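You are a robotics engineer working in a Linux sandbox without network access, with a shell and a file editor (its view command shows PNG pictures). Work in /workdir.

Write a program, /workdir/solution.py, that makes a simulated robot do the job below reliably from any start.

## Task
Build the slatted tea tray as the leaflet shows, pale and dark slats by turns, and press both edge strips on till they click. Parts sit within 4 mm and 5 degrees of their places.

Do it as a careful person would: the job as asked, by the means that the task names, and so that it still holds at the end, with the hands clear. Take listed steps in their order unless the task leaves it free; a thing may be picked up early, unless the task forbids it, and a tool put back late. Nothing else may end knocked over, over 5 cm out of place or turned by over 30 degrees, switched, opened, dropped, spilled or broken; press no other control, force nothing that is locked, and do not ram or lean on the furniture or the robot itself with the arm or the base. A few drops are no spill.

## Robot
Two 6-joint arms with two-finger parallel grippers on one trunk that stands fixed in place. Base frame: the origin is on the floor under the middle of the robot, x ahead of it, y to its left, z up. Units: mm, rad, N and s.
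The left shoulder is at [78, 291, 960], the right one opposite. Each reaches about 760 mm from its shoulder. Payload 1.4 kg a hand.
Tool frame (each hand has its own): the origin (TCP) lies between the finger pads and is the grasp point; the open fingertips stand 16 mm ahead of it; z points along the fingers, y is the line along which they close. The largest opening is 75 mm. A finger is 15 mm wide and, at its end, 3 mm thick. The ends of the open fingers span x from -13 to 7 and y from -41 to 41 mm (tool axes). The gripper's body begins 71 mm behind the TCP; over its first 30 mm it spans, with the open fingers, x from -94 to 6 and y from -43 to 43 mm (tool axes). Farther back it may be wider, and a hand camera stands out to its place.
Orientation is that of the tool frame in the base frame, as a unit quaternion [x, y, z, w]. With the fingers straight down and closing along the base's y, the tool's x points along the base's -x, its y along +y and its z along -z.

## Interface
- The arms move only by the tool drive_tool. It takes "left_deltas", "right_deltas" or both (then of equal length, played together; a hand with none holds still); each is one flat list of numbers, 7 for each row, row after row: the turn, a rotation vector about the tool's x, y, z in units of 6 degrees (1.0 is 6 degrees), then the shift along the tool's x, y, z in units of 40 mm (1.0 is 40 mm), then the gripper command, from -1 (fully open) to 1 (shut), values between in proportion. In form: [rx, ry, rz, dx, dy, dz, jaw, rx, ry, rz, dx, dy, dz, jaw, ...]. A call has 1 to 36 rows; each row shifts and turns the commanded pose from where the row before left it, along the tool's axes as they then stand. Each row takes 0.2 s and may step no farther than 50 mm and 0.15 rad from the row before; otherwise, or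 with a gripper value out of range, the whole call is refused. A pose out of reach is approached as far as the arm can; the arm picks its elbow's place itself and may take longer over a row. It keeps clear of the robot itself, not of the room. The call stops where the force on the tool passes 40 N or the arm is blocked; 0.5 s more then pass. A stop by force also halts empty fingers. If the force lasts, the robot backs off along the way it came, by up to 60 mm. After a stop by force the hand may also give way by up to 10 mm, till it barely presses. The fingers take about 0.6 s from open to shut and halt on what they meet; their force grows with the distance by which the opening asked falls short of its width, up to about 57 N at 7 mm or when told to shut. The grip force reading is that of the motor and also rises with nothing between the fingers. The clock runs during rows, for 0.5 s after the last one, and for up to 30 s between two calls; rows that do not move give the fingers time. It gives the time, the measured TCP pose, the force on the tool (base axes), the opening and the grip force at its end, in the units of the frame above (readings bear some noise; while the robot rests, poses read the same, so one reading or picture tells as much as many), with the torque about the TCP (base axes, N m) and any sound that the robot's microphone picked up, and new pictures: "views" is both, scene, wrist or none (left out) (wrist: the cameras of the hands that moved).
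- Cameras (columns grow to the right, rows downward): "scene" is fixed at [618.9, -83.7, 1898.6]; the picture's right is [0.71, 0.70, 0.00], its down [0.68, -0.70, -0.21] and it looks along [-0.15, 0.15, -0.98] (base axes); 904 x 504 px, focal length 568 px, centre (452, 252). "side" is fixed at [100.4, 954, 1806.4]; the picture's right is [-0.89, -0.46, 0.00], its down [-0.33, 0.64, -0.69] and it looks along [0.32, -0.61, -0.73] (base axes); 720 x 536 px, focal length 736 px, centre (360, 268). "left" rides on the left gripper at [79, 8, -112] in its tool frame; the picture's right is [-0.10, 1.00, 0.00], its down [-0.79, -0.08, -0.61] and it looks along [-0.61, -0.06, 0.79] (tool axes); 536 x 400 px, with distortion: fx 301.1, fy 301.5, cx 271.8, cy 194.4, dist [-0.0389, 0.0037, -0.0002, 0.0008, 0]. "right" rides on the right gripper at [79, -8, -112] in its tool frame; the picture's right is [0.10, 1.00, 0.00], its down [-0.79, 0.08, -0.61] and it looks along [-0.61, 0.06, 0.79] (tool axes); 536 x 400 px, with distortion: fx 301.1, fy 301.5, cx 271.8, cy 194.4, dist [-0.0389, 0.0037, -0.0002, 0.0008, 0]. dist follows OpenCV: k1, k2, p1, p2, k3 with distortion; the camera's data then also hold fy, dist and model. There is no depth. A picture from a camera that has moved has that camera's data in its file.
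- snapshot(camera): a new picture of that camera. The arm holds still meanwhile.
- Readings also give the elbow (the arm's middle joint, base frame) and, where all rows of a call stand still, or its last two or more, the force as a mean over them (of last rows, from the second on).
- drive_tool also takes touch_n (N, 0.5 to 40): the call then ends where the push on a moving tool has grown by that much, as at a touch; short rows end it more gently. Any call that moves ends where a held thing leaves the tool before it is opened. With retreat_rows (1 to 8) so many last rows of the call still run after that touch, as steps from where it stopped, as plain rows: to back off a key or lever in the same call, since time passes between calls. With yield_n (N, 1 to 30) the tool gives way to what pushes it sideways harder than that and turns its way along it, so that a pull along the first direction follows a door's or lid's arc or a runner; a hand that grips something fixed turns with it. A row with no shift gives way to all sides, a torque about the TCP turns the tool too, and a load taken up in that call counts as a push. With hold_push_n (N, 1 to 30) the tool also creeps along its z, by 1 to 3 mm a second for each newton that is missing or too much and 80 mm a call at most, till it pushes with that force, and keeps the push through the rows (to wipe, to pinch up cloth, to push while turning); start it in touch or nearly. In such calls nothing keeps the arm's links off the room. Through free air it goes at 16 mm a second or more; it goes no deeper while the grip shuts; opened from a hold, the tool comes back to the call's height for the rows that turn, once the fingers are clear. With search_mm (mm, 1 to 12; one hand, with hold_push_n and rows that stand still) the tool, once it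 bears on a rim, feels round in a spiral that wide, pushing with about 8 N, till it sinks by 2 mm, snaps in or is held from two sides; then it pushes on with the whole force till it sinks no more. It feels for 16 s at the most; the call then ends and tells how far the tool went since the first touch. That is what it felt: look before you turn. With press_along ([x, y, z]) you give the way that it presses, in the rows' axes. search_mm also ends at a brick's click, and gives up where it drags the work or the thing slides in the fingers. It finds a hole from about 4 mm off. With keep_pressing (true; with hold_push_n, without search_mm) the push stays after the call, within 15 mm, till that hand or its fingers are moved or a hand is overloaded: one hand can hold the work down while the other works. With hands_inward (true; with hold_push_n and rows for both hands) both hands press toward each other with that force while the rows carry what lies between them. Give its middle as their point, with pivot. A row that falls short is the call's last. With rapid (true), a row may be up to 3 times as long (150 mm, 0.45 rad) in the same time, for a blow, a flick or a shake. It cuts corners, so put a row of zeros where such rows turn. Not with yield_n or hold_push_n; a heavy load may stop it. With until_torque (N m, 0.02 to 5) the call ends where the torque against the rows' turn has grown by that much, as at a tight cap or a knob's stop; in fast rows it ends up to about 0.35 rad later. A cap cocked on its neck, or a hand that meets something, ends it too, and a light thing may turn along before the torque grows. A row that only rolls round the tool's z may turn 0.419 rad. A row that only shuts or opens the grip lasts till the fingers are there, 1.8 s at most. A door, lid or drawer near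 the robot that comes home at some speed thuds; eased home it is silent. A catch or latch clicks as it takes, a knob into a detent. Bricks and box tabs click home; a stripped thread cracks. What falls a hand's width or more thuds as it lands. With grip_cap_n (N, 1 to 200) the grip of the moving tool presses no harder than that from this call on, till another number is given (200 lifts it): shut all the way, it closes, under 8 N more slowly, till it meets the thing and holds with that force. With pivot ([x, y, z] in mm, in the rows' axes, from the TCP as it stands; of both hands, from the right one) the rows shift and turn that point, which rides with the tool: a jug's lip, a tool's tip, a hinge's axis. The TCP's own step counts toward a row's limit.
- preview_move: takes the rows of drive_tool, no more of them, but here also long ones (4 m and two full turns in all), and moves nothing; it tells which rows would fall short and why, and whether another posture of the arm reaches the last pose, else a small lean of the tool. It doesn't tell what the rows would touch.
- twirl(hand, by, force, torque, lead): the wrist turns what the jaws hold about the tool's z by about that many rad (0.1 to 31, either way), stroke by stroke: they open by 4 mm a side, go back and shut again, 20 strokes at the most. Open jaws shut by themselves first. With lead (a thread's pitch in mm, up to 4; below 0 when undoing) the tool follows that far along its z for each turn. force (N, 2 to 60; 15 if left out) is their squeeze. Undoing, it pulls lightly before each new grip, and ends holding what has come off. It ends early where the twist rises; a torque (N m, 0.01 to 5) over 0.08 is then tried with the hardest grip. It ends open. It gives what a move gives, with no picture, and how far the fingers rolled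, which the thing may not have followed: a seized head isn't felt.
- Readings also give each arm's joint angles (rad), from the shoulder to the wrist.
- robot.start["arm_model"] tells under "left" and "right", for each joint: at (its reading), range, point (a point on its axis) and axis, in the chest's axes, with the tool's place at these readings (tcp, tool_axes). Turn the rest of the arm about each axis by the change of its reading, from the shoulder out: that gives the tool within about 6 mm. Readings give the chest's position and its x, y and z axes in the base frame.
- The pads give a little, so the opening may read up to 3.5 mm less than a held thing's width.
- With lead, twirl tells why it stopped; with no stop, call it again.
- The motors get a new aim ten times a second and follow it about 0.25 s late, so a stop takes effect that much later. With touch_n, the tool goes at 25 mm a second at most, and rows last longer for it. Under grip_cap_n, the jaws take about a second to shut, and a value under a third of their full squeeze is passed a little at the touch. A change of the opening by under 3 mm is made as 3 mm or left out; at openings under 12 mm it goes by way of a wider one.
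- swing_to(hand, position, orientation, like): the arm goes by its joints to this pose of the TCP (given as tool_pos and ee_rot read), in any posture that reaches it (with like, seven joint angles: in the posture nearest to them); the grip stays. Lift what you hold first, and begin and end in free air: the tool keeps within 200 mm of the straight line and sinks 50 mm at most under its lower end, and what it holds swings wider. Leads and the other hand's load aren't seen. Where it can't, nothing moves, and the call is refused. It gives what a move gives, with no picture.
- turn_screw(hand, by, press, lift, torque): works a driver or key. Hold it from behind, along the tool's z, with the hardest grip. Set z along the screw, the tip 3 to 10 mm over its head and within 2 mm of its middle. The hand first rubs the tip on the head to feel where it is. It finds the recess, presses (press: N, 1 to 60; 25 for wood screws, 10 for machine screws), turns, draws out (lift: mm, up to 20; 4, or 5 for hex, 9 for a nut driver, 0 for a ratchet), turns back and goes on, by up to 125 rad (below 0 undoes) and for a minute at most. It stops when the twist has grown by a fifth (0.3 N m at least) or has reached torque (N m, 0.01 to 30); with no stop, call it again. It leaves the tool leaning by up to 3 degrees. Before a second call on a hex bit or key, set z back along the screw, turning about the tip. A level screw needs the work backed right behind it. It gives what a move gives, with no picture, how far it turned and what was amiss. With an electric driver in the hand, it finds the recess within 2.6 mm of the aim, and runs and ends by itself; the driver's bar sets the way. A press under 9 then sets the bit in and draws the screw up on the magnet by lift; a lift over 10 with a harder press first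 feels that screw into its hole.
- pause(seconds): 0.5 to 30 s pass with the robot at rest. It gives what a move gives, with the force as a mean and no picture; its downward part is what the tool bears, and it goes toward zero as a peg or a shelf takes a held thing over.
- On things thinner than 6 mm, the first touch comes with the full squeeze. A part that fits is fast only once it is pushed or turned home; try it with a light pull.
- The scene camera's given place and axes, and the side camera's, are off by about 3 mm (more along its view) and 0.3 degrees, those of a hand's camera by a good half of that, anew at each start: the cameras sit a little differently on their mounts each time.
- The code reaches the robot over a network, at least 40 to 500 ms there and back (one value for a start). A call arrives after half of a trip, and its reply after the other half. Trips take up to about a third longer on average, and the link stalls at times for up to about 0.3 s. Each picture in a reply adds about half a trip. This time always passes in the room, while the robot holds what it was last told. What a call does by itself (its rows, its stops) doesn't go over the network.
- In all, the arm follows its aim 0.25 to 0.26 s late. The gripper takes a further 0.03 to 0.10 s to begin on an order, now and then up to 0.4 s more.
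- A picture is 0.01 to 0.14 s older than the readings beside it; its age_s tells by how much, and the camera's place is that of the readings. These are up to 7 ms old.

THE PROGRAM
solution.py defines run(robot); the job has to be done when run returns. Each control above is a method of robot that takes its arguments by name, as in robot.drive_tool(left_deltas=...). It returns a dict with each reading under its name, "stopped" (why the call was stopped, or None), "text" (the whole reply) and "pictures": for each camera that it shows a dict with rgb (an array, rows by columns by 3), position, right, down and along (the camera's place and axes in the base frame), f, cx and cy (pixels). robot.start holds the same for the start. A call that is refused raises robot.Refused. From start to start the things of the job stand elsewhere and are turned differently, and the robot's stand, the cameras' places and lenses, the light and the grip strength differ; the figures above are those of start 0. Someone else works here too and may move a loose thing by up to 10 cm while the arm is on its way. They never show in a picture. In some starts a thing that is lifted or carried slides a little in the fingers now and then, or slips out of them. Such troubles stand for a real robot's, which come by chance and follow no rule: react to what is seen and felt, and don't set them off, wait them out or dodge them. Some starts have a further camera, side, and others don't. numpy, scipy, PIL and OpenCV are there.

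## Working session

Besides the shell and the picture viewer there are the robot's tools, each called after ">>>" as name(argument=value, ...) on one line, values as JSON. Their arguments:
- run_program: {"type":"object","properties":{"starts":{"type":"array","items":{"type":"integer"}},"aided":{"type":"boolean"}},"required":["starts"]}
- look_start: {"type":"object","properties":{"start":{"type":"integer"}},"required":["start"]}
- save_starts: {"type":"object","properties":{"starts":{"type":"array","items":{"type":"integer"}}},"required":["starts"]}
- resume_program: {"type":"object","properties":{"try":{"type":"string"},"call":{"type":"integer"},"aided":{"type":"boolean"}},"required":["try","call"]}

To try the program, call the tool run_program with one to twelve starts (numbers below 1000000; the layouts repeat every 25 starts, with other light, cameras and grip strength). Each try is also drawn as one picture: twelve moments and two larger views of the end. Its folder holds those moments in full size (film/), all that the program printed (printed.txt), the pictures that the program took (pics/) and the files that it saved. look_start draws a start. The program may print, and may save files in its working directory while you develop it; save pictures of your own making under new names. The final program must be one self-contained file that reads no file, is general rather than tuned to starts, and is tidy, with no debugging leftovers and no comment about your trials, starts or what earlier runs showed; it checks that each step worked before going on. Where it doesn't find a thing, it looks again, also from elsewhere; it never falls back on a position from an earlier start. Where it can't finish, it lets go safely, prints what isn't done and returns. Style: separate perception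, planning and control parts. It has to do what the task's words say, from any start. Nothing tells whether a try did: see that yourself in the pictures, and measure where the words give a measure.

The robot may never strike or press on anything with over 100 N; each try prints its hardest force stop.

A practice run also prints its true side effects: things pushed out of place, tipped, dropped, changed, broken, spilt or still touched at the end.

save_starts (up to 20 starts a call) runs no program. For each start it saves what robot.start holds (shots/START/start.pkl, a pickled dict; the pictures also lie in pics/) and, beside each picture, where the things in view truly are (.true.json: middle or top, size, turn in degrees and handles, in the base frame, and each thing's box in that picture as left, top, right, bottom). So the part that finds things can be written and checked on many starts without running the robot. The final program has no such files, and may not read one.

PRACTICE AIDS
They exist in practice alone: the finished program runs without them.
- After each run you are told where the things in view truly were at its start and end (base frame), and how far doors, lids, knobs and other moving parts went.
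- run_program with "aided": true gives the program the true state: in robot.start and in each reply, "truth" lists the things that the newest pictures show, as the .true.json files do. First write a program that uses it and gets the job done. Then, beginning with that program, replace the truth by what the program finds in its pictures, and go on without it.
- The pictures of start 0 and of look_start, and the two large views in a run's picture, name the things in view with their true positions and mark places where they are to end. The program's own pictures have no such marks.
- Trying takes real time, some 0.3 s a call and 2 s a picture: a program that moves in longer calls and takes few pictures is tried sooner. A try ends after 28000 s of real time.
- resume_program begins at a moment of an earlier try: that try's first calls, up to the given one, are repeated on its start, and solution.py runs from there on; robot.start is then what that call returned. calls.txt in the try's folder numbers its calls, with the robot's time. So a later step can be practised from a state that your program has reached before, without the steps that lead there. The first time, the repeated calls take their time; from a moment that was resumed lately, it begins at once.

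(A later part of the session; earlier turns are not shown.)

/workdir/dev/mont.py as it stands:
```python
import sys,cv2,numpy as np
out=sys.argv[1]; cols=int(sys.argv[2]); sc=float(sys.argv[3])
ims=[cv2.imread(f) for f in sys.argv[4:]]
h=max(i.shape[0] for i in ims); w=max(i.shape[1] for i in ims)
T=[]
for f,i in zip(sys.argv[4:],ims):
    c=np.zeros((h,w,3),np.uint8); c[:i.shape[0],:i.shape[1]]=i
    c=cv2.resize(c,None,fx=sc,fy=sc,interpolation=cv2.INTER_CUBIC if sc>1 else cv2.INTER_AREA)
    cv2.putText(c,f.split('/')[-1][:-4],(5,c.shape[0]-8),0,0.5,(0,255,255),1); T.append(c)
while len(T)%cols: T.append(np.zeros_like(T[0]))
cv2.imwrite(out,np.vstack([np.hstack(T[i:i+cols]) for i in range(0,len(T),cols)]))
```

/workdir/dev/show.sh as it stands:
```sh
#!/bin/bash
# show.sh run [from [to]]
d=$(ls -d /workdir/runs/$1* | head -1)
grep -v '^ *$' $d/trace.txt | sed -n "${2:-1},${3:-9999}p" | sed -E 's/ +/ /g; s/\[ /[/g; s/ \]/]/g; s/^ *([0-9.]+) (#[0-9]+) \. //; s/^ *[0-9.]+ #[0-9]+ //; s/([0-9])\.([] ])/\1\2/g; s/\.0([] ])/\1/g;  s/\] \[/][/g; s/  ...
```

```bash
cd /workdir; dev/show.sh 017_start2 689 740; echo ------; dev/show.sh 017_start3 549 660
```

```text
press_strip edge strip(544.1 80.4 802.5|-89.4)
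l [540.8 86 846]e[0.3 3.3 2.2][-0.1 0.2 0]F[-14.1 6.8 -1.3] o0 
LOOK 122 ok l[0.1 -0.2 -0.1][-0.2 -0 0] seat[-0.1 0.3 1.7 -0.1 0.4 1.5] fr99 ed68 be61
l [542.4 85.1 839.9]e[-0.9 3.1 1.8][-0.1 0.3 -0]F[-6.5 3.8 0] o0 
l [544.7 83.3 838.2]e[0.4 3.3 1.6][-0.2 0.3 0]F[-12.9 6.1 -1.2] o0 
l [544.2 83 830.7]e[0.1 3 20.3][-0.2 -0.5 -0.1]F[-1.6 1.1 6.7] o0 
l [544.4 83.1 830.7]e[0.5 3.6 24.9][-0.2 -0.5 0]F[0.8 -0.5 7] o0 
l [544.3 83.1 830.2]e[0.2 3.2 29.5][-0.3 -0.7 -0]F[0.4 -0.8 9.4] o0 
l [544.6 83.7 830.3]e[0.8 4.3 34.4][-0.3 -0.9 0.1]F[4.9 -2.9 10.3] o0 
l [544.7 84.1 829.8]e[0.7 4.3 38.9][-0.2 -0.9 0.1]F[-8.8 3.4 10.7] o0 
l [544.8 83.8 829.6]e[0.5 3.3 43.6][-0.1 -1 0.1]F[-1 -0.4 13] o0 
l [544.8 83.7 829.2]e[0.8 3.8 48.4][0.2 -1.2 0.1]F[-0.7 0.2 14] o0 
l [544.8 83.7 829]e[0.8 3.9 53.1][0.2 -1.2 0.1]F[-1.5 0.4 14.8] o0 
l [545.8 83.6 828.7]e[1.8 3.8 57.7][0.3 -1.7 0.2]F[-1.2 0.4 16.9] o0 
l [545.7 83.7 828.5]e[1.9 4.1 62.3][0.2 -2 0.4]F[-2.4 0.3 18.8] o0 
l [545.9 83.4 828.4]e[1.9 3.6 67.2][0.3 -2 0.2]F[-6.2 2.9 18.8] o0 
l [545.8 83.5 827.9]e[1.9 3.8 71.7][0.4 -2.1 0.2]F[-2.1 1.4 23.3] o0 
l [544.1 82 849.1]e[0 2.7 2.2][0.4 0.1 0]F[-10.9 4.7 -2.2] o0 
l [545.1 82.1 851]e[0.3 2.6 3.4][0.1 0.1 -0]F[10.9 -5.2 -0.1] o0 
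MISHAP the edge strip did not click
recover
l [544.4 82.9 850.2]e[-0.5 1.3 -0.7][0.1 0.2 0]F[1.7 -1.6 -0.4] o0 
l [542.1 84.2 848.1]e[-2.2 1.6 -2.1][0.3 0.6 0.1]F[-12.6 6.3 -1.9] o0 
r [396.4 -150.7 927.4]e[-0.9 1 -1.5][-0.2 -0.2 0.4]F[6.2 -0.3 2.5] o74.8 
r [395.3 -150.6 923.7]e[-1.3 0.5 -3.6][-0.1 -0.1 0.1]F[6.8 2.2 0.9] o74.8 
survey
l [178.3 524.1 993.5]e[0.8 3.3 3.9][0.4 0.3 -0.3]F[0.8 1.1 0.8] o0 
r [179.6 -519.5 986.2]e[1.1 0.8 -2.9][0 -0.3 0.6]F[1 -0.2 0.3] o74.8 
SURVEY frame(468.2 79.5 740.3|90.5) seated seated seated seated seated seated seated seated seated seated seated seated
press_strip edge strip(544.5 80.4 802.6|-89.5)
l [541.4 89 845.9]e[-0 4.6 1.9][0.3 0.3 0.4]F[-5.1 1.9 -0.4] o0 
LOOK 123 ok l[-0 0.1 -0.6][-0.1 0.1 0] seat[-0 0.8 1.9 -0 0.7 1.6] fr100 ed68 be60
l [543.7 86.8 840.2]e[-0.1 5 1.8][0.3 0.5 0.4]F[-8.4 4 -1] o0 
l [543.5 83.2 838.5]e[-0.5 5.1 1.9][0.4 0.5 0.6]F[-4.8 2 0.7] o0 
l [544.5 81.5 831.2]e[0.6 3.5 20.5][0 -0.4 0.4]F[2.3 -1.3 6.1] o0 
l [544.7 81.8 831.4]e[1 4.2 25.6][-0 -0.4 0.4]F[9 -5.1 8.5] o0 
l [544.7 81.8 830.3]e[0.7 3.5 29.5][0.1 -0.5 0.4]F[2.5 -0.6 10] o0 
l [544.7 81.9 830]e[0.9 3.8 34.2][0.1 -0.6 0.5]F[5.5 -3 10.9] o0 
l [544.5 81.7 830]e[0.7 3.8 39][0 -1.1 0.4]F[0 -1.6 10.6] o0 
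l [544.3 82.1 829.8]e[0.5 4.2 43.8][0 -1.1 0.4]F[0 -0.3 14.3] o0 
l [544.4 82.3 829.6]e[0.6 4.3 48.6][0.1 -1.2 0.4]F[-0.1 -1.7 14.9] o0 
l [544.5 82.7 829.4]e[0.7 4.6 53.3][0.4 -1.4 0.4]F[-0.4 -1.1 17.1] o0 
l [544.6 82.7 829.3]e[0.9 4.8 58.2][0.4 -1.6 0.5]F[-4.4 1 17.3] o0 
l [544.8 81.9 828.9]e[1 4 62.7][0.3 -1.9 0.3]F[-10.2 5.2 17.7] o0 
l [545.9 81.9 828.9]e[2.3 4.2 67.6][0.3 -2.1 0.5]F[-3.6 1.5 19.1] o0 
l [545.8 81.9 828.5]e[2.1 3.7 72.3][0.4 -2.3 0.4]F[-10.4 5.2 20.4] o0 
l [542.5 81.2 848.2]e[-1.3 3.7 1.3][0.7 0.3 0.2]F[-4.2 2.9 -0.2] o0 
l [542.7 80.6 848.2]e[-0.3 2.8 1.6][0.2 0.3 0.2]F[2.2 -1.4 0.3] o0 
MISHAP the edge strip did not click
recover
l [540.5 82 847.2]e[-2.1 1.5 -0.9][0.3 0.5 0]F[12.5 -6.9 0.5] o0 
l [538.9 83.1 847.3]e[-1.4 1.4 0.3][0 0.1 0.2]F[-0.8 0.2 -0.5] o0 
------
press_strip edge strip(531.9 94.3 802.5|-90.2)
l [528 93.9 837.2]e[-0.4 0.4 -5.8][0.6 0.8 -0.7]F[4.5 -2 0.7] o0 
LOOK 104 ok l[-0.1 0.2 -0.1][0 -0.2 0] seat[0.4 0.6 1.8 0.4 0.9 1.3] fr94 ed74 be61 pa58 da47
l [532.5 95.5 839.2]e[0.3 0.1 0.4][0.5 0 -0.5]F[-8 4 -0.3] o0 
l [532.3 95.6 829.2]e[0.4 0.2 17.7][0.3 -0.3 -0.5]F[5.2 -3.1 7.2] o0 
l [532.5 95.6 828.8]e[0.4 0.2 21.6][0.3 -0.3 -0.5]F[5.5 -2.3 9.4] o0 
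l [532.9 95.5 828.5]e[0.8 0.1 26.4][0.3 -0.4 -0.5]F[6.2 -2.9 11.9] o0 
l [532.6 95.7 827.9]e[0.5 0.3 31][0.2 -0.6 -0.5]F[0.6 0.1 10.3] o0 
l [532.7 95.7 827.4]e[0.6 0.4 35.3][0.2 -0.6 -0.5]F[4.5 -1.6 12.9] o0 
l [532.7 95.7 826.7]e[0.5 0.2 39.8][0.2 -0.7 -0.5]F[3.9 -2.4 16.8] o0 
l [532.7 95.7 826.6]e[0.6 0.5 44.6][0.2 -0.8 -0.4]F[3.9 -2.3 16.6] o0 
l [532.4 95.6 826.1]e[0.4 0.5 49.3][0 -0.9 -0.3]F[2.9 -0.8 17.9] o0 
l [532.3 95.7 825.4]e[0.2 0.4 53.6][0 -1 -0.4]F[-2 0.5 19] o0 
l [532.4 95.7 825.2]e[0.4 0.6 58.4][-0 -1.2 -0.3]F[0.1 0.3 20.2] o0 
l [532.5 95.7 824.8]e[0.5 0.6 62.9][-0 -1.2 -0.4]F[-5.8 2.3 19.7] o0 
l [532.6 95.7 824.3]e[0.6 0.6 67.6][-0 -1.3 -0.4]F[-3 0.5 22.2] o0 
l [532.4 95.9 847.1]e[0.4 0.7 -2][0.6 0.3 -0.2]F[-4.8 1.2 -1.8] o0 
l [533.4 96.3 847.1]e[1 0.5 0][0.2 -0.1 -0.1]F[-6.9 2.9 -0.8] o0 
MISHAP the edge strip did not click
recover
l [533.7 96.6 845.5]e[0.3 0.3 -1.7][0 0.1 -0]F[-10.8 3.5 -2.5] o0 
l [533.8 96.8 844.9]e[0.1 0.2 -0.6][0 -0 0]F[-4.5 1.6 0.1] o0 
r [385.2 -138 933.2]e[-0.3 0.8 0.6][-0 -0.1 0.2]F[-0.8 -0.6 -3.9] o75 
r [385.6 -138.7 933.2]e[0.3 -0.4 -0.1][-0.4 -0 -0.1]F[3.4 0.1 0.1] o75 
survey
l [181.6 523.5 992.6]e[4.5 2.5 3.1][0.8 0.4 -0.3]F[1.8 1.1 0.7] o0 
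r [179.2 -519.8 990.3]e[0.9 1 1.5][-0.1 -0.5 0.2]F[-2.6 5.7 -3.8] o75 
SURVEY frame(455.4 94.9 740.3|-90.3) seated seated seated seated seated seated seated seated seated seated seated seated
press_strip edge strip(532.1 94.2 802.5|-90.3)
l [531.7 100.9 843.2]e[1.2 3.3 -1][0.5 0.1 0]F[-4.6 2.4 -1.5] o0 
LOOK 105 ok l[-0 0.2 0.4][-0 -0 0] seat[-0.2 0.8 1.9 -0.2 0.6 1.5] fr93 be60 da46
l [533.5 98.8 837.8]e[1.5 2.8 -0.7][0.5 0.1 0.2]F[-10.6 7 -0.5] o0 
l [532.1 97.4 835.9]e[1.4 3.6 -3.1][0.8 0.4 -0]F[11.1 -4.6 0.5] o0 
l [532.1 97.2 828.8]e[1.6 3.5 16.6][0.6 -0.2 -0]F[6 -2.4 6.9] o0 
l [532.2 97.2 828.3]e[1.5 3.6 20.6][0.6 -0.2 -0]F[8.6 -3.1 8.9] o0 
l [532.2 97.5 827.9]e[1.6 4.1 25.2][0.6 -0.4 0]F[1 -0.2 10.1] o0 
l [532.2 97.2 827.7]e[1.4 3.4 30.1][0.4 -0.5 -0]F[4.5 -1.8 11.5] o0 
l [532.1 97.2 827]e[1.3 3.5 34.5][0.4 -0.7 0]F[4.8 -1.7 13.5] o0 
l [532.2 97.1 826.7]e[1.5 3.6 39.1][0.4 -0.7 0]F[4.8 -1 15.1] o0 
l [532.4 97.1 826.1]e[1.7 3.6 43.7][0.3 -0.9 -0]F[4.4 -0.5 16.4] o0 
l [532.4 97.2 825.8]e[1.6 3.7 48.3][0.3 -1 0]F[1.5 -0.9 17.4] o0 
l [532 97.2 825.4]e[1.2 3.7 53.1][0.2 -1.3 0]F[1.3 -0.3 18.1] o0 
l [532 97.3 824.9]e[1.4 4 57.6][0.2 -1.3 0]F[-3.6 2.1 19] o0 
l [532.1 97 824.6]e[1.5 3.7 62.4][0 -1.3 0.1]F[-1.4 0.7 20.3] o0 
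l [532 97.4 823.9]e[1.3 4 66.6][0.1 -1.4 0.1]F[-1.6 0.6 22.4] o0 
l [532.3 97 849.4]e[1.6 3.2 -0.1][0.6 -0.3 -0]F[-4.6 2.4 -1.2] o0 
l [532.5 97.2 849.5]e[1.3 2.3 -0.4][0.5 0 0.1]F[-2.7 2.7 -0.9] o0 
MISHAP the edge strip did not click
recover
l [532.7 98.4 849]e[0.4 1.6 -0.6][0.3 -0 0.2]F[0.1 0.5 0.4] o0 
l [532.7 99.2 848.3]e[-0.2 0.4 -0.8][0.4 0 0]F[-13 6.3 -1.3] o0 
r [179.5 -520.3 991.6]e[0.3 -0.5 1.4][-0.3 -0.2 0]F[1.4 -0.6 0.4] o75 
r [179.5 -520.1 992.3]e[0.2 0.2 0.7][-0 -0 0]F[-1.1 0.3 -0.9] o75 
survey
l [181.8 523.5 992.9]e[3.6 3.3 3.1][0.9 0.3 -0.3]F[0.6 1.5 1.6] o0 
SURVEY frame(455.3 94.8 740.3|-90.3) seated seated seated seated seated seated seated seated seated seated seated seated
press_strip edge strip(532 94.7 802.6|-90.4)
l [531.1 101.5 842.9]e[0.8 3.3 -1.2][0.3 -0.1 0.1]F[-1.3 1.2 0.1] o0 
LOOK 106 ok l[0.1 0.2 -0][-0 0 0] seat[-0.3 0.9 1.9 -0.3 0.5 1.6] fr94 be63 da43
l [532.4 99.4 836.6]e[0.5 3.3 -2][0.5 0.1 0.1]F[-10.1 4.2 -2.3] o0 
l [532.4 97.3 837.5]e[0.8 3.9 -2.1][0.6 0 0.2]F[-3.3 1.9 -0.6] o0 
l [532.7 97 829.2]e[1.2 3.7 15.7][0.4 -0.2 0.1]F[7.7 -3.2 10.2] o0 
l [532.7 97.1 828.7]e[1.2 3.7 20.7][0.4 -0.4 0.1]F[7.2 -2.2 9.7] o0 
l [532.5 96.9 828]e[0.9 3.6 24.7][0.4 -0.5 0.1]F[6.6 -2.7 11.1] o0 
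l [532.6 96.9 827.9]e[1.1 3.8 29.6][0.4 -0.6 0.1]F[6.1 -1.9 12.4] o0 
l [532.6 96.9 827.4]e[0.9 3.5 34.2][0.4 -0.6 0.1]F[6.4 -1.8 13] o0 
l [532.4 96.8 826.8]e[0.9 3.6 38.6][0.2 -0.8 0.1]F[2.8 -0.9 15.2] o0 
l [532.4 96.8 826.6]e[0.9 3.6 43.4][0.2 -0.8 0.1]F[3.5 -1 15.7] o0 
l [532.4 96.9 826]e[0.9 3.8 47.9][0.2 -0.9 0.2]F[2.2 -1.1 17.1] o0 
l [532.2 97 825.6]e[0.6 3.8 52.6][0.1 -1.1 0.2]F[-0.7 1.2 17.9] o0 
l [532.2 96.9 825.3]e[0.9 4.2 57.3][-0 -1.2 0.2]F[-0.6 1.5 18.8] o0 
l [532.1 96.9 824.8]e[0.6 3.8 61.8][-0 -1.2 0.2]F[-5.1 2.6 19.4] o0 
l [532.4 96.8 824.5]e[0.7 3.6 66.4][-0 -1.2 0.2]F[-2.5 1.4 21.1] o0 
l [530.9 97.5 848.5]e[-0.4 4.5 -1.7][0.6 0.1 0.2]F[-5.4 1.9 -0.7] o0 
l [530.9 97.6 847.7]e[0.6 3.2 -1.9][0.4 0.2 0.1]F[2.9 -0.7 1.1] o0 
MISHAP the edge strip did not click
recover
l [530.7 98.3 847.4]e[0.1 1.5 -0.4][0.1 0.1 0.1]F[1.5 -1.7 0.4] o0 
l [529.1 99.3 844.3]e[-1.4 1.5 -3.2][0.2 0.4 -0]F[2.8 -2.3 -0.3] o0 
r [179.4 -520.1 993.5]e[-0 0.1 1.2][-0.2 -0 -0]F[0 -0.7 -0.5] o75 
r [179.5 -519.6 994.3]e[0 0.4 0.8][0 -0.2 0.1]F[0 -1 0.2] o75 
survey
l [179.7 523.5 993.1]e[2.3 2.7 3.4][0.6 0.5 -0.3]F[1.4 -0.3 -0.6] o0 
SURVEY frame(455.3 94.7 740.3|-90.3) seated seated seated seated seated seated seated seated seated seated seated seated
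press_strip edge strip(532 94.7 802.7|-90.4)
l [530.4 102 842.8]e[0 3.8 -1.4][0.5 0.1 0.1]F[-4 1.7 -1.1] o0 
LOOK 107 ok l[0 0.3 0.1][-0 -0 0] seat[-0.3 1 1.9 -0.3 0.4 1.7] fr94 be66 da43
l [532.1 100.9 837.8]e[0.1 4.8 -0.9][0.4 0.2 0.2]F[10.5 -5.5 1.2] o0 
l [532.8 96.9 837.7]e[0.9 4.7 -1.4][0.5 0.2 0.2]F[12.5 -5.4 1] o0 
l [531.6 96.5 829.1]e[-0.1 4.3 16.8][0.4 0 0.1]F[7.4 -2.9 8.3] o0 
l [531.4 96.8 828.2]e[-0.5 4.9 20.4][0.4 -0.2 0.1]F[2.3 -1.1 10.1] o0 
l [531.4 96.6 828.1]e[-0.5 4.3 25.3][0.3 -0.3 0.1]F[4.3 -2.2 11.5] o0 
l [531.2 96.3 827.7]e[-0.7 4.2 29.9][0.2 -0.4 0.1]F[2.6 -1 11.6] o0 
l [531.1 96.3 827.3]e[-0.8 4.3 34.6][0.1 -0.7 0.1]F[2.1 0 13.6] o0 
l [530.9 96.5 826.9]e[-1 4.6 39.3][0.1 -0.7 0.1]F[-3.1 1.7 12] o0 
l [531 96.6 826.5]e[-0.8 4.7 43.9][0.1 -0.8 0.1]F[1.1 -0.2 15.5] o0 
l [531.3 96.3 826.1]e[-0.7 4.2 48.3][0.1 -0.8 0.1]F[2.5 -0.6 17.9] o0 
l [531.3 96.5 825.5]e[-0.2 5.1 53.2][0.1 -1 0.2]F[-1.3 0.8 19.5] o0 
l [531.3 96.4 825.2]e[-0.7 4.1 57.7][0.1 -0.9 0.1]F[0.6 0.7 19.9] o0 
l [531.3 96.3 824.7]e[-0.6 4.4 62.3][-0.1 -1.1 0.1]F[-1.2 0.4 21.4] o0 
l [530.7 96.6 823.7]e[-1.2 4.6 66.3][-0.1 -1.1 0.1]F[-1.4 1.4 22.2] o0 HEARD snap
l [530 96.6 849.4]e[-1.7 4.8 -0.4][0.4 0.2 0.1]F[-8.6 4.6 -1.8] o0 
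l [529.9 96.8 848.9]e[-0.3 3.4 -1.1][0.5 0.3 0.1]F[11.2 -4.1 1.1] o0 
l [179.7 524.7 992.8]e[1.1 4.7 3.2][0.7 0.2 -0.3]F[1.4 1.9 1.4] o0 
```

```bash
cd /workdir; dev/show.sh 017_start5 585 625; echo ------; dev/show.sh 017_start8 530 570; grep -h "HEARD snap" runs/017*/trace.txt | cut -c1-150
```

```text
l [310.4 106.9 790.4]e[-0.8 -0.1 1.8][-0.2 -0.2 -0]F[0.7 -0.4 0.7] o48 
l [310.4 107.1 774.6]e[-0.8 0.2 2.2][-0.2 -0.2 -0]F[-0.1 1.3 -0.2] o48 
l [310.1 106.9 773.9]e[-1.1 0 1.5][-0.1 -0.1 -0.2]F[1.7 -0.3 1.7] o28.8 
r [388.3 -103 932.8]e[-0.5 -2.3 2.6][0.1 -0.8 -0.4]F[0.3 -0.6 -0.4] o74.6 
l [529.2 104.3 852.9]e[-3.2 -1.8 -1.9][0 0.1 -0.1]F[-6.5 2.1 -2.1] o28.8 [3.9 -3.3 24.7 3.8 -4.9 33.5]
tool left [0 -0.1 0]
LOOK 103 ok l[-0.6 -0.3 0.4][-0 0.1 0.1] r[-0.4 -0.9 -0.5][0.1 -0 0.1] grip[0.8 -0.2 0.4][-0.1 0.2 0] off[5.1 -1.9 25 4.9 -4.5 33.3] M98/100 fr89 ed98 da72
l [531.1 108.2 843.5]e[-3.3 -0.7 -2.5][0.2 0.7 -0.5]F[11.5 -5.1 0.3] o28.8 [1.4 -1.4 16.4 1.3 -3.5 24]
l [531.4 110 838.7]e[-4.6 0.2 -6][0 1.2 -0.5]F[-1.6 -0.4 -1] o28.8 [-0.4 -2.1 10.9 -0.5 -2.5 19.6]
l [533.3 109.9 837.1]e[-4.1 0.3 -7.4][-0.1 1 -0.3]F[6.2 -2 -0.1] o28.8 [-0.2 -0.4 9.1 -0.3 -0 18.1]
LOOK 104 ok l[0.8 0.4 -0.1][0 -0 0] r[0.3 0.1 -0.3][0 0 0] grip[0.2 -0.1 -0.2][0.3 0 0] off[-1.1 0.5 8 -1.3 1.2 17.6] M91/97 fr89 ed91 be71
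_work_in 
l [534.7 110.2 842.7]e[-3.3 0.2 -4.4][-0.4 0.5 -0.2]F[2 -1.2 -0.9] o28.8 [-0.4 0.9 14 -0.6 1.6 23.8]
l [536 109.8 831.7]e[-2 0.1 5][-0.3 0.3 0]F[7 -2.3 4.3] o28.8 [-0.1 1.6 3.3 -0.3 3.4 12.7]
l [535.3 108.9 831]e[-1 0.2 9.9][-1.3 -0.1 0]F[-3.9 3.3 2.5] o28.8 [0.3 1.7 5.1 0.2 2.5 10.3]
follow 
l [535.9 108.1 831]e[1.2 -0.3 10.2][-1 -0.6 0.3]F[-4.1 3.3 3.7] o28.8 [1 2.4 5.9 0.9 3.3 9.7]
l [529.1 107.8 836.9]e[-5.2 -0.4 -10.4][0.4 1 -0.2]F[-3.5 1 -1.9] o28.8 [1.6 -3.6 10.2 1.5 -5 16.8]
l [530.4 108 828.5]e[-4.1 -0.5 2.1][-0.1 0.6 -0.5]F[5.5 -2.6 2.5] o28.8 [1.5 -1.5 0.7 1.4 -4.1 9.1]
l [531.6 110.2 831.4]e[-5.1 -0.5 -6.6][0.6 1 -0.4]F[-2.1 0.6 -1.4] o28.8 [-0.3 -1.8 1.8 -0.6 -2.1 13.1]
l [533.4 110.1 824.5]e[-4.1 -1 3][-0.7 0.4 -0.2]F[-7.3 3.1 0.9] o28.8 [-1.2 -0.9 0.3 -1.2 0.7 2.8]
l [533.2 108.5 823.6]e[-3.3 0 8.8][-0.7 0.4 0.1]F[3.8 -1 5.1] o28.8 [0.4 -0.6 -0.6 0.4 0.2 1.8]
LOOK 105 ok l[-0.1 0.3 -1.1][0 0 -0] r[-0 0.1 -0.2][-0 0 -0] grip[-0.1 -0 0.1][-0.1 0.6 -0.1] off[-0.1 0.6 1 -0.1 0.9 1.4] M82/100 fr90 ed82 be74
l [533.3 108.7 824.8]e[-3.5 0 4.9][-0.7 0.4 0.1]F[-0.8 0.9 1.6] o28.8 [-0.1 -0.6 2 -0.1 0.2 1.8]
l [534 108.3 824.2]e[-2.8 -0.4 4.5][-0.8 0.1 -0.1]F[-0.2 0.4 1.3] o37.9 
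l [535.5 107.4 837.3]e[-1.5 -0.8 -4.1][-0.2 0.6 -0.2]F[10.8 -5 0.8] o37.9 
LOOK 106 ok l[0.2 -0 0.8][-0 0.1 0.1] r[-0 -0 0.1][-0 0 -0] seat[0.1 0.6 1.4 0.1 0.6 1.5] M87/96 fr90 be72
press_strip edge strip(534.1 134.1 802.4|-90.3)
l [529.4 131.9 839.4]e[-2.7 -1.7 -4.1][-0.2 0.5 -0.9]F[4.5 -1.9 0.6] o0 
LOOK 107 ok l[0.1 -0.6 0.9][-0.1 -0.1 -0] seat[-0.1 0.7 1.7 -0.1 0.5 1.5] dr66 pa40 da56
MISHAP the frame is not where it was
recover
l [528 131.4 835.3]e[-0.9 0.3 -2.8][-0 0.3 -0]F[-8.6 1.6 -0.7] o0 
l [525.6 131.1 836.5]e[-2.5 -0.6 -6.4][-0.1 0.4 -0.1]F[2.3 -0.7 -0.2] o0 
r [388 -103.1 932.2]e[-0.1 -0.5 -0.7][0 -0.2 -0]F[3 1.1 1] o74.6 
r [387.8 -103.5 932.2]e[-0.2 -0.4 0.4][0.2 -0.5 -0.1]F[2.1 0.3 0.4] o74.6 
survey
l [179.7 523.9 988.7]e[2.1 2.9 -2][-0 0.1 -0.3]F[1.7 1.6 -0.1] o0 
r [179.1 -521.9 985]e[-0.1 -2.2 -4.3][0.4 -0.7 0.5]F[0 1.6 -1.3] o74.6 
SURVEY frame(457.4 133.6 740.0|89.6) seated seated edge strip(311.4 135.4 740.0|-90.4) seated seated seated seated seated seated seated seated seated
press_strip edge strip(534.1 133.2 802.2|-90.4)
------
l [531.4 36.4 838.1]e[-1.7 -0.1 2.1][-0.2 -0.4 -0.1]F[-7.5 2.8 -0.3] o0 
l [531.5 36.8 829]e[-1.6 0.3 19.2][-0.5 -0.6 -0.2]F[2.7 -0.1 6.6] o0 
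l [531.5 36.7 828.7]e[-1.6 0.2 23.7][-0.7 -0.9 -0.1]F[2.6 -1.2 8.8] o0 
l [531.7 36.6 828.6]e[-1.4 0.1 28.6][-0.7 -0.9 -0.1]F[0.3 -0.1 9.1] o0 
l [531.7 36.6 828.3]e[-1.3 0.1 33.3][-1.1 -0.7 -0.2]F[0.6 -0.3 12.4] o0 
l [531.5 36.6 827.9]e[-2 -0.6 37.8][-1.1 -0.7 -0.2]F[-3 1.9 11.7] o0 
l [531.4 36.3 827.6]e[-1.6 -0.1 42.7][-1.3 -1 -0.3]F[-5 1.7 11.9] o0 
l [532.1 35.9 827.5]e[-1.2 -1 47.4][-1.4 -1.2 -0.2]F[0.7 1 14.6] o0 
l [533.6 34.6 827.4]e[0.8 -1.6 52.3][-1.7 -1.5 -0.3]F[-2.5 2 14.2] o0 
l [533.6 34.1 827.1]e[0.8 -1.6 57][-1.9 -1.5 -0.2]F[-2.1 1.9 16.9] o0 
l [533.6 33.7 827]e[0.7 -2.5 62][-2.1 -1.5 -0.3]F[1.7 0.8 17.8] o0 
l [533.5 33.4 826.5]e[0.7 -2.6 66.3][-2.2 -1.4 -0.3]F[-3.1 3.5 19.6] o0 
l [533.6 33.6 826.1]e[0.7 -2.7 71.1][-2.4 -1.4 -0.3]F[-3.9 3.5 21.2] o0 
l [533.2 38.3 848.7]e[-0.2 1 2.7][-0.5 -0.4 0]F[1.6 -0.4 -0.3] o0 
l [533.2 38.3 848.7]e[-0.6 0.9 2.2][-0.2 -0.3 0.1]F[-0.8 1.3 -0.5] o0 
MISHAP the edge strip did not click
recover
l [530.6 39.3 844.6]e[-2.2 1.7 -3.9][0.1 0.5 -0]F[5.9 -2.4 -0.2] o0 
l [529.3 40.7 843.2]e[-1.2 1.5 -1.5][0.1 0.1 0.1]F[-7.9 4 -1] o0 
r [386.3 -199 931.4]e[0.1 -0.5 0.3][0.1 0 -0.1]F[3.6 0.5 1.9] o74.5 
r [385.8 -199.7 930.8]e[-0.6 -0.7 -0.6][-0.1 0.1 0]F[1.7 1 0.1] o74.5 
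survey
l [176.3 524.3 987.4]e[-0.7 3 -2.6][-0 -0.4 0.1]F[1.5 1.2 -0.9] o0 
r [177.2 -520.3 989.8]e[-0.2 0.7 1][0 0 0.2]F[-0.3 0.6 -0.5] o74.5 
SURVEY frame(457.5 33.9 740.3|91.1) seated seated seated seated seated seated seated seated seated seated seated seated
press_strip edge strip(533.5 35.4 802.6|-88.6)
l [531.3 44 845.9]e[0.2 3.7 1.9][-0.5 -0.5 0.3]F[-3.6 1.6 -0.1] o0 
LOOK 99 ok l[-0.8 1.2 -0.3][-0.3 -0.1 0] seat[0.1 -0.3 2.5 0.1 0.6 1.5] ed69 be44 pa35 pa47 pa17 pa16 da21 da50 da57
MISHAP the frame is not where it was
recover
l [531.6 44.5 845.4]e[0.4 1.5 -1.2][-0.1 -0 0.1]F[4.5 -1.3 0.6] o0 
l [529 45.8 842.7]e[-2.7 0.9 -2.6][0.2 0.4 -0]F[11.3 -5.1 0] o0 
r [177.1 -519.7 990.2]e[0.1 0.7 0.4][0.2 0 0.1]F[1.2 0.1 -0.9] o74.5 
r [176.8 -520 990.1]e[-0.5 -0.4 -0.1][0 -0 -0.1]F[-0.4 1.4 -0.3] o74.5 
survey
l [179.1 521.2 987.7]e[0.3 1.6 -2][0.1 -0.4 -0]F[1 0.9 0.9] o0 
SURVEY frame(462.5 31.1 740.0|90.8) seated seated seated seated seated seated seated seated seated seated seated seated
press_strip edge strip(538.6 32.1 802.6|-89.0)
l [535.6 40.4 845.5]e[0.4 2.8 1.7][-0.3 -0.3 0.2]F[-2.7 2.3 -0.1] o0 
LOOK 100 ok l[-1.6 0.4 0.2][-0.3 0.1 0.1] seat[0.3 -0.1 2.7 0.3 0.7 1.5] fr95* be69
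l [532.8 39.1 834.5]e[-0.3 3.4 -3.2][0.2 0.2 0.3]F[2.8 -0.9 0.8] o0 
1157.8 #644   . l [387.2  80.  827.3] e [-0.7  1.  44.5] [-0.5 -0.2  0.3] F [-1.4  0.4 19.4] o0.0  HEARD snap
 993.9 #529   . l [375.9  97.9 825.2] e [ 1.6  0.9 38.1] [-0.1 -0.2 -0.4] F [-0.8 -0.7 21.7] o0.0  HEARD snap
1205.9 #656   . l [530.7  96.6 823.7] e [-1.2  4.6 66.3] [-0.1 -1.1  0.1] F [-1.4  1.4 22.2] o0.0  HEARD snap
 936.3 #510   . l [377.8  33.8 825.5] e [ 0.6  0.3 46.2] [-0.7 -0.9  0. ] F [-3.6  4.1 20.4] o0.0  HEARD snap
```

```bash
cd /workdir; python3 dev/mont.py /tmp/m.jpg 2 1 runs/017_start8*/look098.jpg runs/017_start8*/look099.jpg runs/017_start8*/look100.jpg runs/017_start5*/look107.jpg; python3 dev/summ.py 017 | sed -n '/start12/,/start20/p' | cut -c1-200
```

```text
== 017_start12
L1 survey | 10s c2 in0 w0 lk 
L5 look_round | 53s c8 in0 w0 lk1-6 
L20 strip(350 66|-84) left off0 p10 ->(318 30|-90) plNone | 27s c12 in0 w0 lk7-10 
L39 strip(421 20|-89) right off0 p10 ->(317 29 752|89) plNone | 38s c14 in0 w0 lk11-14 
L60 pull_frame (454 29|90) | 17s c2 in0 w0 lk15-15  !the frame is not where it was
L65 recover | 11s c5 in0 w0 lk 
L73 pull_frame (451 21|90) | 26s c9 in0 w0 lk16-17 
L85 pan(576 402|5) left off0 p15 ->(456 24 752|-91) pl0 | 19s c8 in0 w0 lk18-19  !left arm: the drip pan slipped out
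L97 recover | 15s c6 in0 w0 lk 
L106 pan(573 399|4) left off0 p15 ->(456 24 752|-91) pl0 | 44s c19 in1 w0 lk20-25  seat[1.4 0.2 -3. 1.4 -0.1 -1.]
L134 bearer(553 225|1) left off0 p10 ->(415 23 775|-91) pl1 | 41s c20 in1 w0 lk26-31 
L164 bearer(506 285|-4) left off18 p15 ->(495 21 775|-91) pl0 | 42s c20 in1 w0 lk32-37 
L194 pale slat(355 -256|-90) right off0 p10 ->(454 -14 788|-1) pl1 | 54s c26 in1 w1 lk38-44 
L232 pale slat(459 -231|-90) right off0 p10 ->(453 -89 788|-1) pl0 | 49s c23 in1 w2 lk45-50 
L267 pale slat(404 -224|82) right off0 p20 ->(455 59 788|-1) pl2 | 46s c18 in1 w0 lk51-56 
L295 pale slat(513 -235|-91) right off0 p15 ->(346 -212|105) plNone | 35s c14 in0 w0 lk57-60 
L316 pale slat(346 -212|105) left off0 p30 ->(457 133 788|-1) pl3 | 59s c23 in1 w0 lk61-66 
L349 dark slat(566 -231|-91) right off0 p20 ->(455 22 788|-1) pl1 | 49s c20 in1 w0 lk67-72 
L379 hook dark slat(611 -218 739|-89) | 47s c8 in0 w0 lk73-74 
L395 dark slat(524 -224|-81) right off0 p10 ->(454 -52 788|-0) pl0 | 51s c22 in1 w0 lk75-80 
L427 hook dark slat(695 -220 739|-66) | 48s c8 in0 w0 lk81-82 
L443 dark slat(577 -251|-59) right off13 p25 ->(456 95 788|-1) pl2 | 45s c18 in1 w0 lk83-88 
L471 strip(317 31 752|90) right off0 p10 ->(379 23 800|88) pl1 | 19s c6 in0 w0 lk89-90  !right arm: the edge strip slipped out
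L481 recover | 68s c14 in0 w0 lk91-96  FAILED91 FAILED92 FAILED93 FAILED94 FAILED95 FAILED96
L506 recover | 55s c12 in0 w0 lk97-102  FAILED97 FAILED98 FAILED99 FAILED100 FAILED101 FAILED102
L529 recover | 55s c12 in0 w0 lk103-108  FAILED103 FAILED104 FAILED105 FAILED106 FAILED107 FAILED108
L552 recover | 56s c12 in0 w0 lk109-114  FAILED109 FAILED110 FAILED111 FAILED112 FAILED113 FAILED114
== 017_start2
L1 survey | 11s c2 in0 w0 lk 
L5 look_round | 53s c8 in0 w0 lk1-6 
L20 strip(334 127|-89) left off0 p10 ->(316 84|-90) plNone | 27s c12 in0 w0 lk7-10 
L39 strip(431 56|85) left off0 p10 ->(314 83 752|-90) plNone | 23s c12 in0 w0 lk11-14  SLID [1. 1 -3] [-0 0 -0] 0s
L59 pull_frame (451 82|90) | 20s c9 in0 w0 lk15-16 
L71 pan(451 453|-3) left off0 p10 ->(468 78 752|-89) pl0 | 46s c20 in1 w0 lk17-22  seat[1.3 -1. -3.5 1.3 -1.7 -0.7]
L100 bearer(481 324|2) left off0 p10 ->(427 79 775|-89) pl1 | 20s c9 in0 w0 lk23-24  !left arm: the bearer slipped out
L114 recover | 16s c6 in0 w0 lk 
L123 bearer(482 324|2) left off0 p10 ->(428 78 775|-89) pl1 | 60s c27 in1 w1 lk25-31 
L162 bearer(518 282|-1) left off0 p15 ->(508 80 775|-89) pl0 | 54s c26 in1 w2 lk32-38 
L201 pale slat(408 -189|-89) right off0 p10 ->(468 -31 788|0) pl0 | 46s c22 in1 w1 lk39-44 
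L234 pale slat(348 -180|-77) right off0 p20 ->(468 42 788|0) pl1 | 10s c2 in0 w0 lk45-46  !the pale slat is not where it was
L240 recover | 20s c6 in0 w0 lk 
L249 pale slat(400 -175|107) right off0 p20 ->(467 43 788|0) pl1 | 59s c21 in1 w2 lk47-52 
L282 pale slat(459 -257|83) right off13 p30 ->(467 116 788|0) pl2 | 50s c19 in1 w1 lk53-58 
L312 pale slat(508 -181 739|-91) right off0 p15 ->(400 -122|-15) plNone | 35s c13 in0 w0 lk59-62 
L332 pale slat(400 -121|-14) left off0 p20 ->(467 191 788|0) pl3 | 56s c21 in1 w0 lk63-68 
L363 dark slat(553 -178|-92) right off0 p15 ->(468 6 788|0) pl0 | 139s c58 in3 w9 lk69-79  SLID [-1 0 0] [-0 6 -0] 2s
L448 dark slat(603 -174 739|83) right off0 p47 ->(400 -122|-15) plNone | 37s c16 in0 w0 lk80-83 
L471 dark slat(398 -120|-14) left off0 p20 ->(468 79 788|0) pl1 | 62s c23 in1 w2 lk84-89 
L506 hook dark slat(761 -192|58) | 47s c12 in0 w0 lk90-91 
L526 dark slat(692 -183|56) right off34 p47 ->(400 -122|-15) plNone | 36s c17 in0 w0 lk92-95 
L550 dark slat(402 -119|-14) left off0 p20 ->(467 153 788|0) pl2 | 67s c25 in1 w1 lk96-101 
L586 strip(313 84 752|-90) left off-30 p10 ->(392 78 800|-89) pl1 | 15s c2 in0 w0 lk102-102  !the edge strip is not where it was
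L591 recover | 75s c13 in0 w0 lk103-108 
L621 strip(313 84 752|-90) left off-30 p10 ->(393 79 800|-89) pl1 | 44s c16 in1 w0 lk109-114 
L646 press_strip strip(392 79 802|-89) | 23s c13 in0 w0 lk115-115  SNAP
L661 strip(315 83|-90) left off0 p30 ->(544 80 801|-89) pl0 | 40s c17 in1 w1 lk116-121 
L689 press_strip strip(544 80 802|-89) | 28s c17 in0 w0 lk122-122  !the edge strip did not click
L709 recover | 17s c6 in0 w0 lk 
L718 press_strip strip(544 80 802|-89) | 29s c17 in0 w0 lk123-123  !the edge strip did not click
L738 recover | 10s c5 in0 w0 lk 
L746 press_strip strip(544 80 802|-89) | 30s c17 in0 w0 lk124-124  !the edge strip did not click
L766 recover | 10s c5 in0 w0 lk 
L774 press_strip strip(545 80 802|-89) | 37s c19 in0 w0 lk125-125  seat[0.1 1.2 2.1 0.1 1. 1.6] !the edge strip did not click
== 017_start20
```

View /tmp/m.jpg

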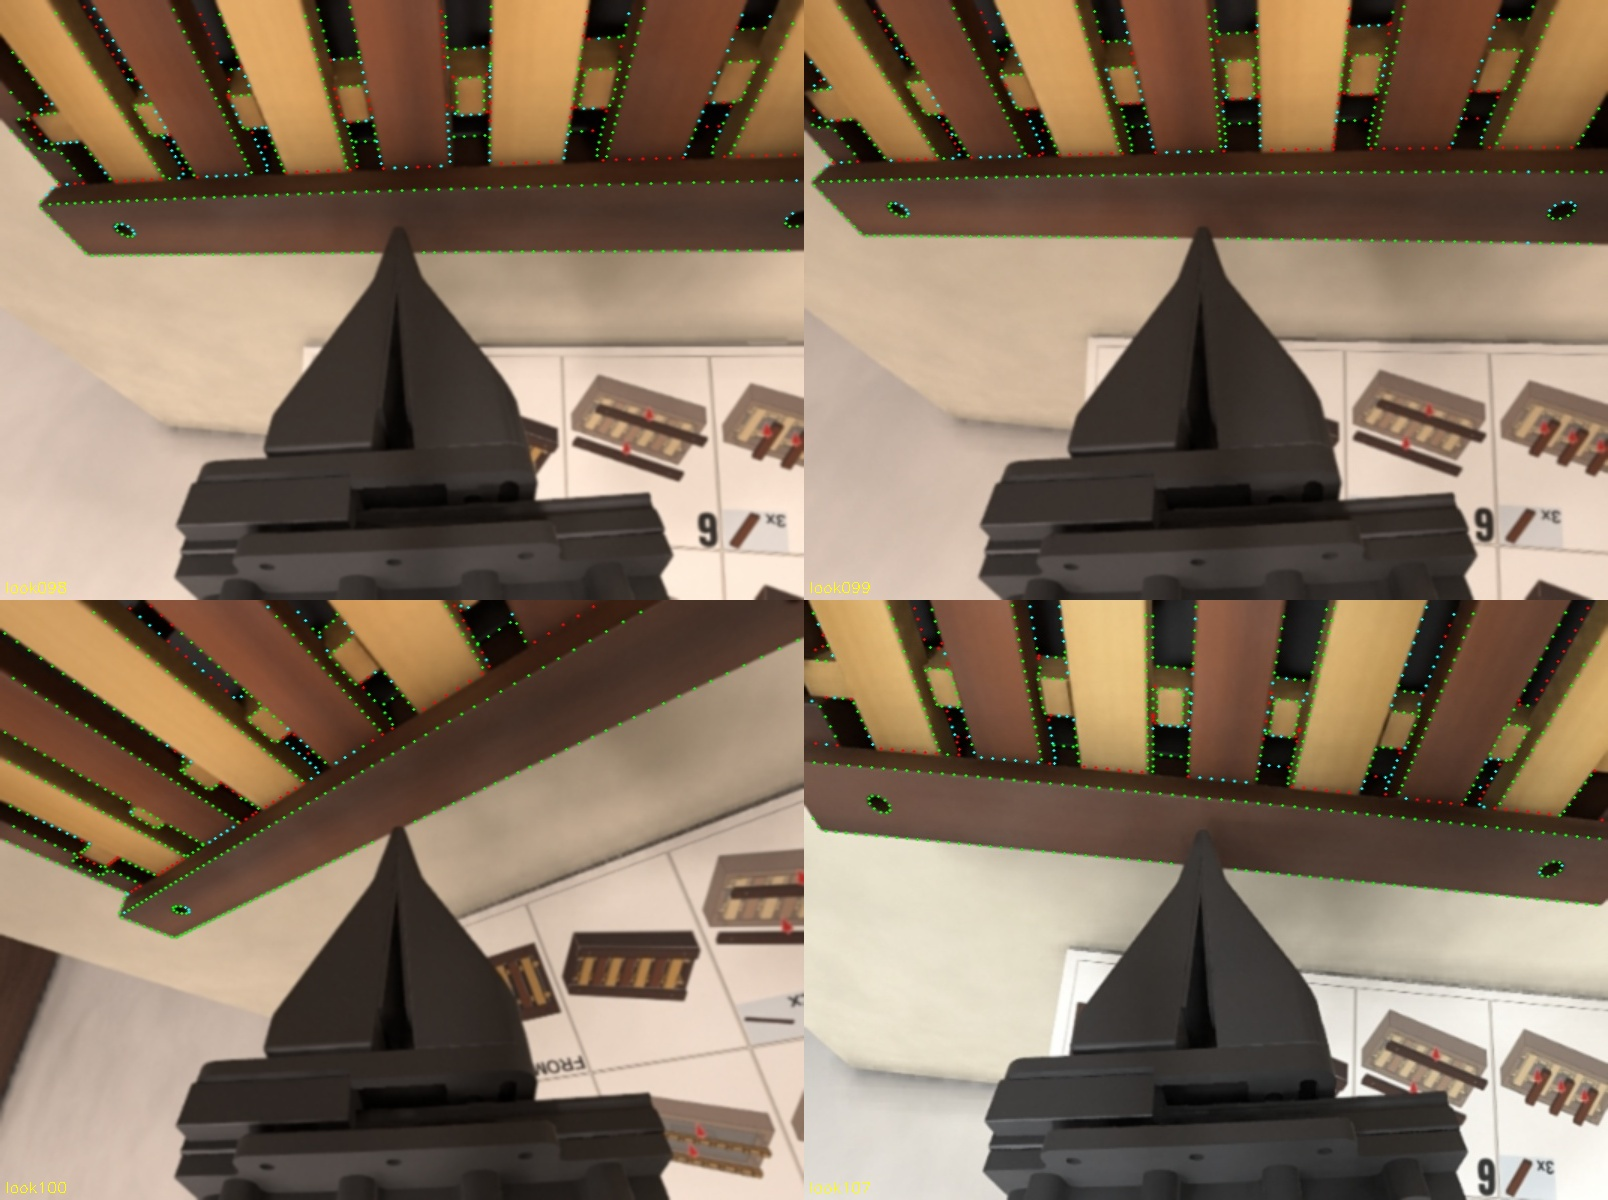

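```bash
cd /workdir; W=260 dev/show.sh 017_start12 468 508; grep -c "slipped out" runs/*/trace.txt | grep -v ":0"; ls runs/017_start12*/pics | tail -50 | head -20
```

```text
r [437.6 96 803.6]e[-0.9 2.2 3.8][0.2 -0.3 0.4]F[-3.1 -2.2 -0.1] o32.1 
r [436.4 95.6 840.1]e[-1.4 1.8 -1.1][-0.1 -0.1 0.6]F[9.9 11.9 1.1] o32.1 
LOOK 88 ok r[-0 -0.3 0.7][0 0.1 -0] l[0.1 0 0][0 -0 -0] seat[-0.5 -0.1 -0.4 -0.5 0.6 -0.5] M85/81 fr93
carry_out edge strip(317.3 31.9 752.0|90.0) right off0 p10 open48 ->(379.5 23 800.8|88.9) pl1 c0.0/0.7
r [320 29.7 842.5]e[1.4 1.2 -0.7][0.3 -0.1 0.2]F[1.9 0.9 -0.6] o48 
LOOK 89 ok r[0.2 0.8 -1.1][0.1 -0.1 0] M100/100 fr79 pa65
r [319.2 31.3 794.1]e[1.5 1.9 4.4][0.7 -0.3 0.1]F[0 0.1 0.2] o48 
LOOK 90 ok r[-0.1 -0.3 -0.2][0.1 0.1 0] M100/100 fr75 ed69
r [317.4 29.6 789.7]e[1.4 1.9 3.6][0.7 -0.5 0.2]F[1.4 -0.4 1.5] o48 
r [318.2 30.3 773.6]e[2.2 2.6 3.7][0.5 -0.3 0.2]F[0.5 -0.8 0.6] o48 
r [317.8 30.2 773.3]e[1.8 2.5 3.5][0.7 -0.4 0.2]F[0 0.3 0.7] o29.1 
l [236.3 258.9 929.1]e[2.1 1.3 -1.1][-0.2 -0.3 -0.2]F[2.5 0.5 -0.2] o75 
MISHAP right arm: the edge strip slipped out
recover
l [237.7 260.1 928.6]e[1.5 2 -0.7][-0.3 -0.1 -0.1]F[0.1 -2.4 1.2] o75 
l [239.2 261.6 927.7]e[1.4 1.5 -0.9][0.2 0 -0.1]F[-1.4 -2.4 0.1] o75 
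r [316.6 29.7 841.5]e[0 0 0.1][0 0 0]F[0.3 0 0.4] o0 
r [316.1 29 841.7]e[-0.5 -0.7 -1.5][-0.2 0.1 0]F[-0.5 -0.9 -0.7] o0 
survey
l [180.1 522 987.6]e[2.6 1.1 -2.7][-0.1 -0.4 -0.4]F[-0.7 -1.2 -1.5] o75 
r [177.8 -520.2 988.9]e[0.2 0.5 -0.4][0.3 0 0.4]F[-0.2 1.8 -1.4] o0 
SURVEY frame(455.8 22.3 740.3|88.6) seated lost edge strip(318 29.8 740.0|-90.4) seated seated seated seated seated seated seated seated seated
SURVEY lost seated lost lost seated seated seated seated seated seated seated seated seated
look_round
l [391.8 134.6 941.2]e[1 3.2 1.1][-0.1 -0.1 0.1]F[-2.3 1.4 -0.6] o75 
LOOK 91 FAILED l[0 0 0][0 0 0] 
l [422.9 229 891.5]e[3.4 0.7 1.7][-0.2 -0.8 -0]F[0.5 -0.8 0.1] o75 
LOOK 92 FAILED l[0 0 0][0 0 0] 
l [500.5 268.4 942]e[0.6 -0.9 1.5][-0.4 -0.5 -0.8]F[-3.1 0 -2.2] o75 
LOOK 93 FAILED l[0 0 0][0 0 0] 
l [181.1 524.1 987.6]e[3.7 3.6 -2.4][0.2 -0.3 -0.4]F[1.5 1.1 0.7] o75 
r [390.7 -132.3 942]e[-0.2 -0.6 1.9][-0.2 -0.3 -0.1]F[-1.6 -2.7 -3.5] o75 
LOOK 94 FAILED r[0 0 0][0 0 0] 
r [420.1 -227.7 890.8]e[0.4 0.7 0.8][-0.2 -0.1 0.1]F[-2.2 0 -0.9] o75 
LOOK 95 FAILED r[0 0 0][0 0 0] 
r [499.2 -268.1 940.9]e[-0.8 1.4 0.9][0.2 -0.2 0.5]F[-2.9 -0.5 -0.9] o75 
LOOK 96 FAILED r[0 0 0][0 0 0] 
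r [178.2 -521.7 989.4]e[0.8 -0.9 -0.5][0 0 0.2]F[1.4 -0.4 -0.2] o75 
recover
l [181.6 525 986.5]e[0.5 0.9 -1.2][-0.1 -0.1 -0]F[0.2 -2.3 0.1] o75 
l [182.2 525.7 985.4]e[0.7 0.6 -1.2][0 -0 0]F[-0.7 0.2 -0.7] o75 
runs/017_start12/trace.txt:2
runs/017_start2/trace.txt:1
runs/017_start5/trace.txt:1
564_left.json
564_left.png
566_left.json
566_left.png
567_left.json
567_left.png
569_left.json
569_left.png
572_right.json
572_right.png
574_right.json
574_right.png
576_right.json
576_right.png
583_scene.json
583_scene.png
584_side.json
584_side.png
586_left.json
586_left.png
```

```bash
cd /workdir; d=$(ls -d runs/017_start12*); python3 dev/mont.py /tmp/m.jpg 2 1 $d/pics/583_scene.png $d/pics/584_side.png; cat dev/replay.py dev/state.py
```

```text
# replay.py run [look numbers...]: re-fits recorded looks with the present code; overlays in /tmp/rp/
import sys,glob,pickle,os
os.environ['OFFLINE']='1'
src=''.join(open(f).read() for f in sorted(glob.glob('/workdir/src/[a-z]_*.py')))+open('/workdir/dev/state.py').read()+open('/workdir/dev/trace.py').read()
exec(compile(src,'sol','exec'))
class Rec:
    def __init__(s,run):
        s.dir=glob.glob('/workdir/runs/%s*'%run)[0]
        s.start,s.looks,s.end=pickle.load(open(s.dir+'/looks.pkl','rb')); s.pics=None
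        s.worker=Worker(type('R',(),{'start':s.start})); s.w=s.worker.world
    def load(s,n):
        if s.pics is None:
            s.pics={}
            for f in glob.glob(s.dir+'/pics/*.png'):
                s.pics[int(cv2.imread(f).sum())]=f
        d,pics,lw=s.looks[n-1]; w=s.w; load_world(w,d)
        return {h:dict(pics[h.name],rgb=cv2.imread(s.pics[pics[h.name]['rgb']])[...,::-1].copy()) for h in w.hands if h.name in pics},None if lw is None else w.parts[lw]
if __name__=='__main__':
    r=Rec(sys.argv[1]); os.makedirs('/tmp/rp',exist_ok=True); os.chdir('/tmp/rp')
    for n in map(int,sys.argv[2:]) if sys.argv[2:] else range(1,len(r.looks)+1):
        _T['n']=n-1; r.w.look(*r.load(n))
def dump_world(w):
    nodes=[None,w.frame.node]+[h.node for h in w.hands]
    return dict(parts=[(p.state,p.node.local,p.sigma,nodes.index(p.node.parent),p.place) for p in w.parts],clicked=[p.clicked for p in w.parts],
      hands=[(h.calibration.faults.copy(),h.calibration.covariance.copy(),h.calibration.play,h.calibration.reading,h.opening,w.parts.index(h.load) if h.load else None,h.camera.local) for h in w.hands],
      cams={k:(n.local,n.mean,n.covariance) for k,n in w.cameras.items()},
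      masks=[None if m is None else np.packbits(m) for m in (w.table,w.foreign,w.ground)])
def load_world(w,d):
    nodes=[None,w.frame.node]+[h.node for h in w.hands]
    for p,(st,loc,sg,par,pl) in zip(w.parts,d['parts']):
        p.state,p.sigma,p.node.parent,p.place=st,sg,nodes[par],pl; p.node.expect(loc,sg)
    for h,(f,c,pl,r,o,l,cam) in zip(w.hands,d['hands']):
        k=h.calibration; k.faults,k.covariance,k.play,k.reading=f.copy(),c.copy(),pl,r; h.opening=o; h.load=None if l is None else w.parts[l]
        h.node.local=k.true_pose(r); h.camera.local=cam
    for p,c in zip(w.parts,d.get('clicked',[])): p.clicked=c
    for k,(l,m,c) in d['cams'].items(): w.cameras[k].local=l
    w.table,w.foreign,w.ground=[None if m is None else np.unpackbits(m)[:GRID.shape[0]*GRID.shape[1]].reshape(GRID.shape[:2])>0 for m in d['masks']]
def overlay(views,outlines,scale=1.5):
    ims=[]
    for v in views.values():
        im=np.clip(v.image,0,255).astype(np.uint8)[...,::-1].copy(); im=cv2.resize(im,None,fx=scale,fy=scale)
        for o in outlines:
            if o.view is v:
                for q,w,e in zip(o.geometry()[1],o.weights,o.misses()):
                    cv2.circle(im,tuple(int(c) for c in ((q+0.5)*scale-0.5)*16),14,(0,255,0) if w>0 and abs(e)<0.6 else (255,255,0) if w>0 and abs(e)<1.2 else (0,0,255),-1,cv2.LINE_AA,4)
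        ims.append(im)
    return np.hstack(ims)
```

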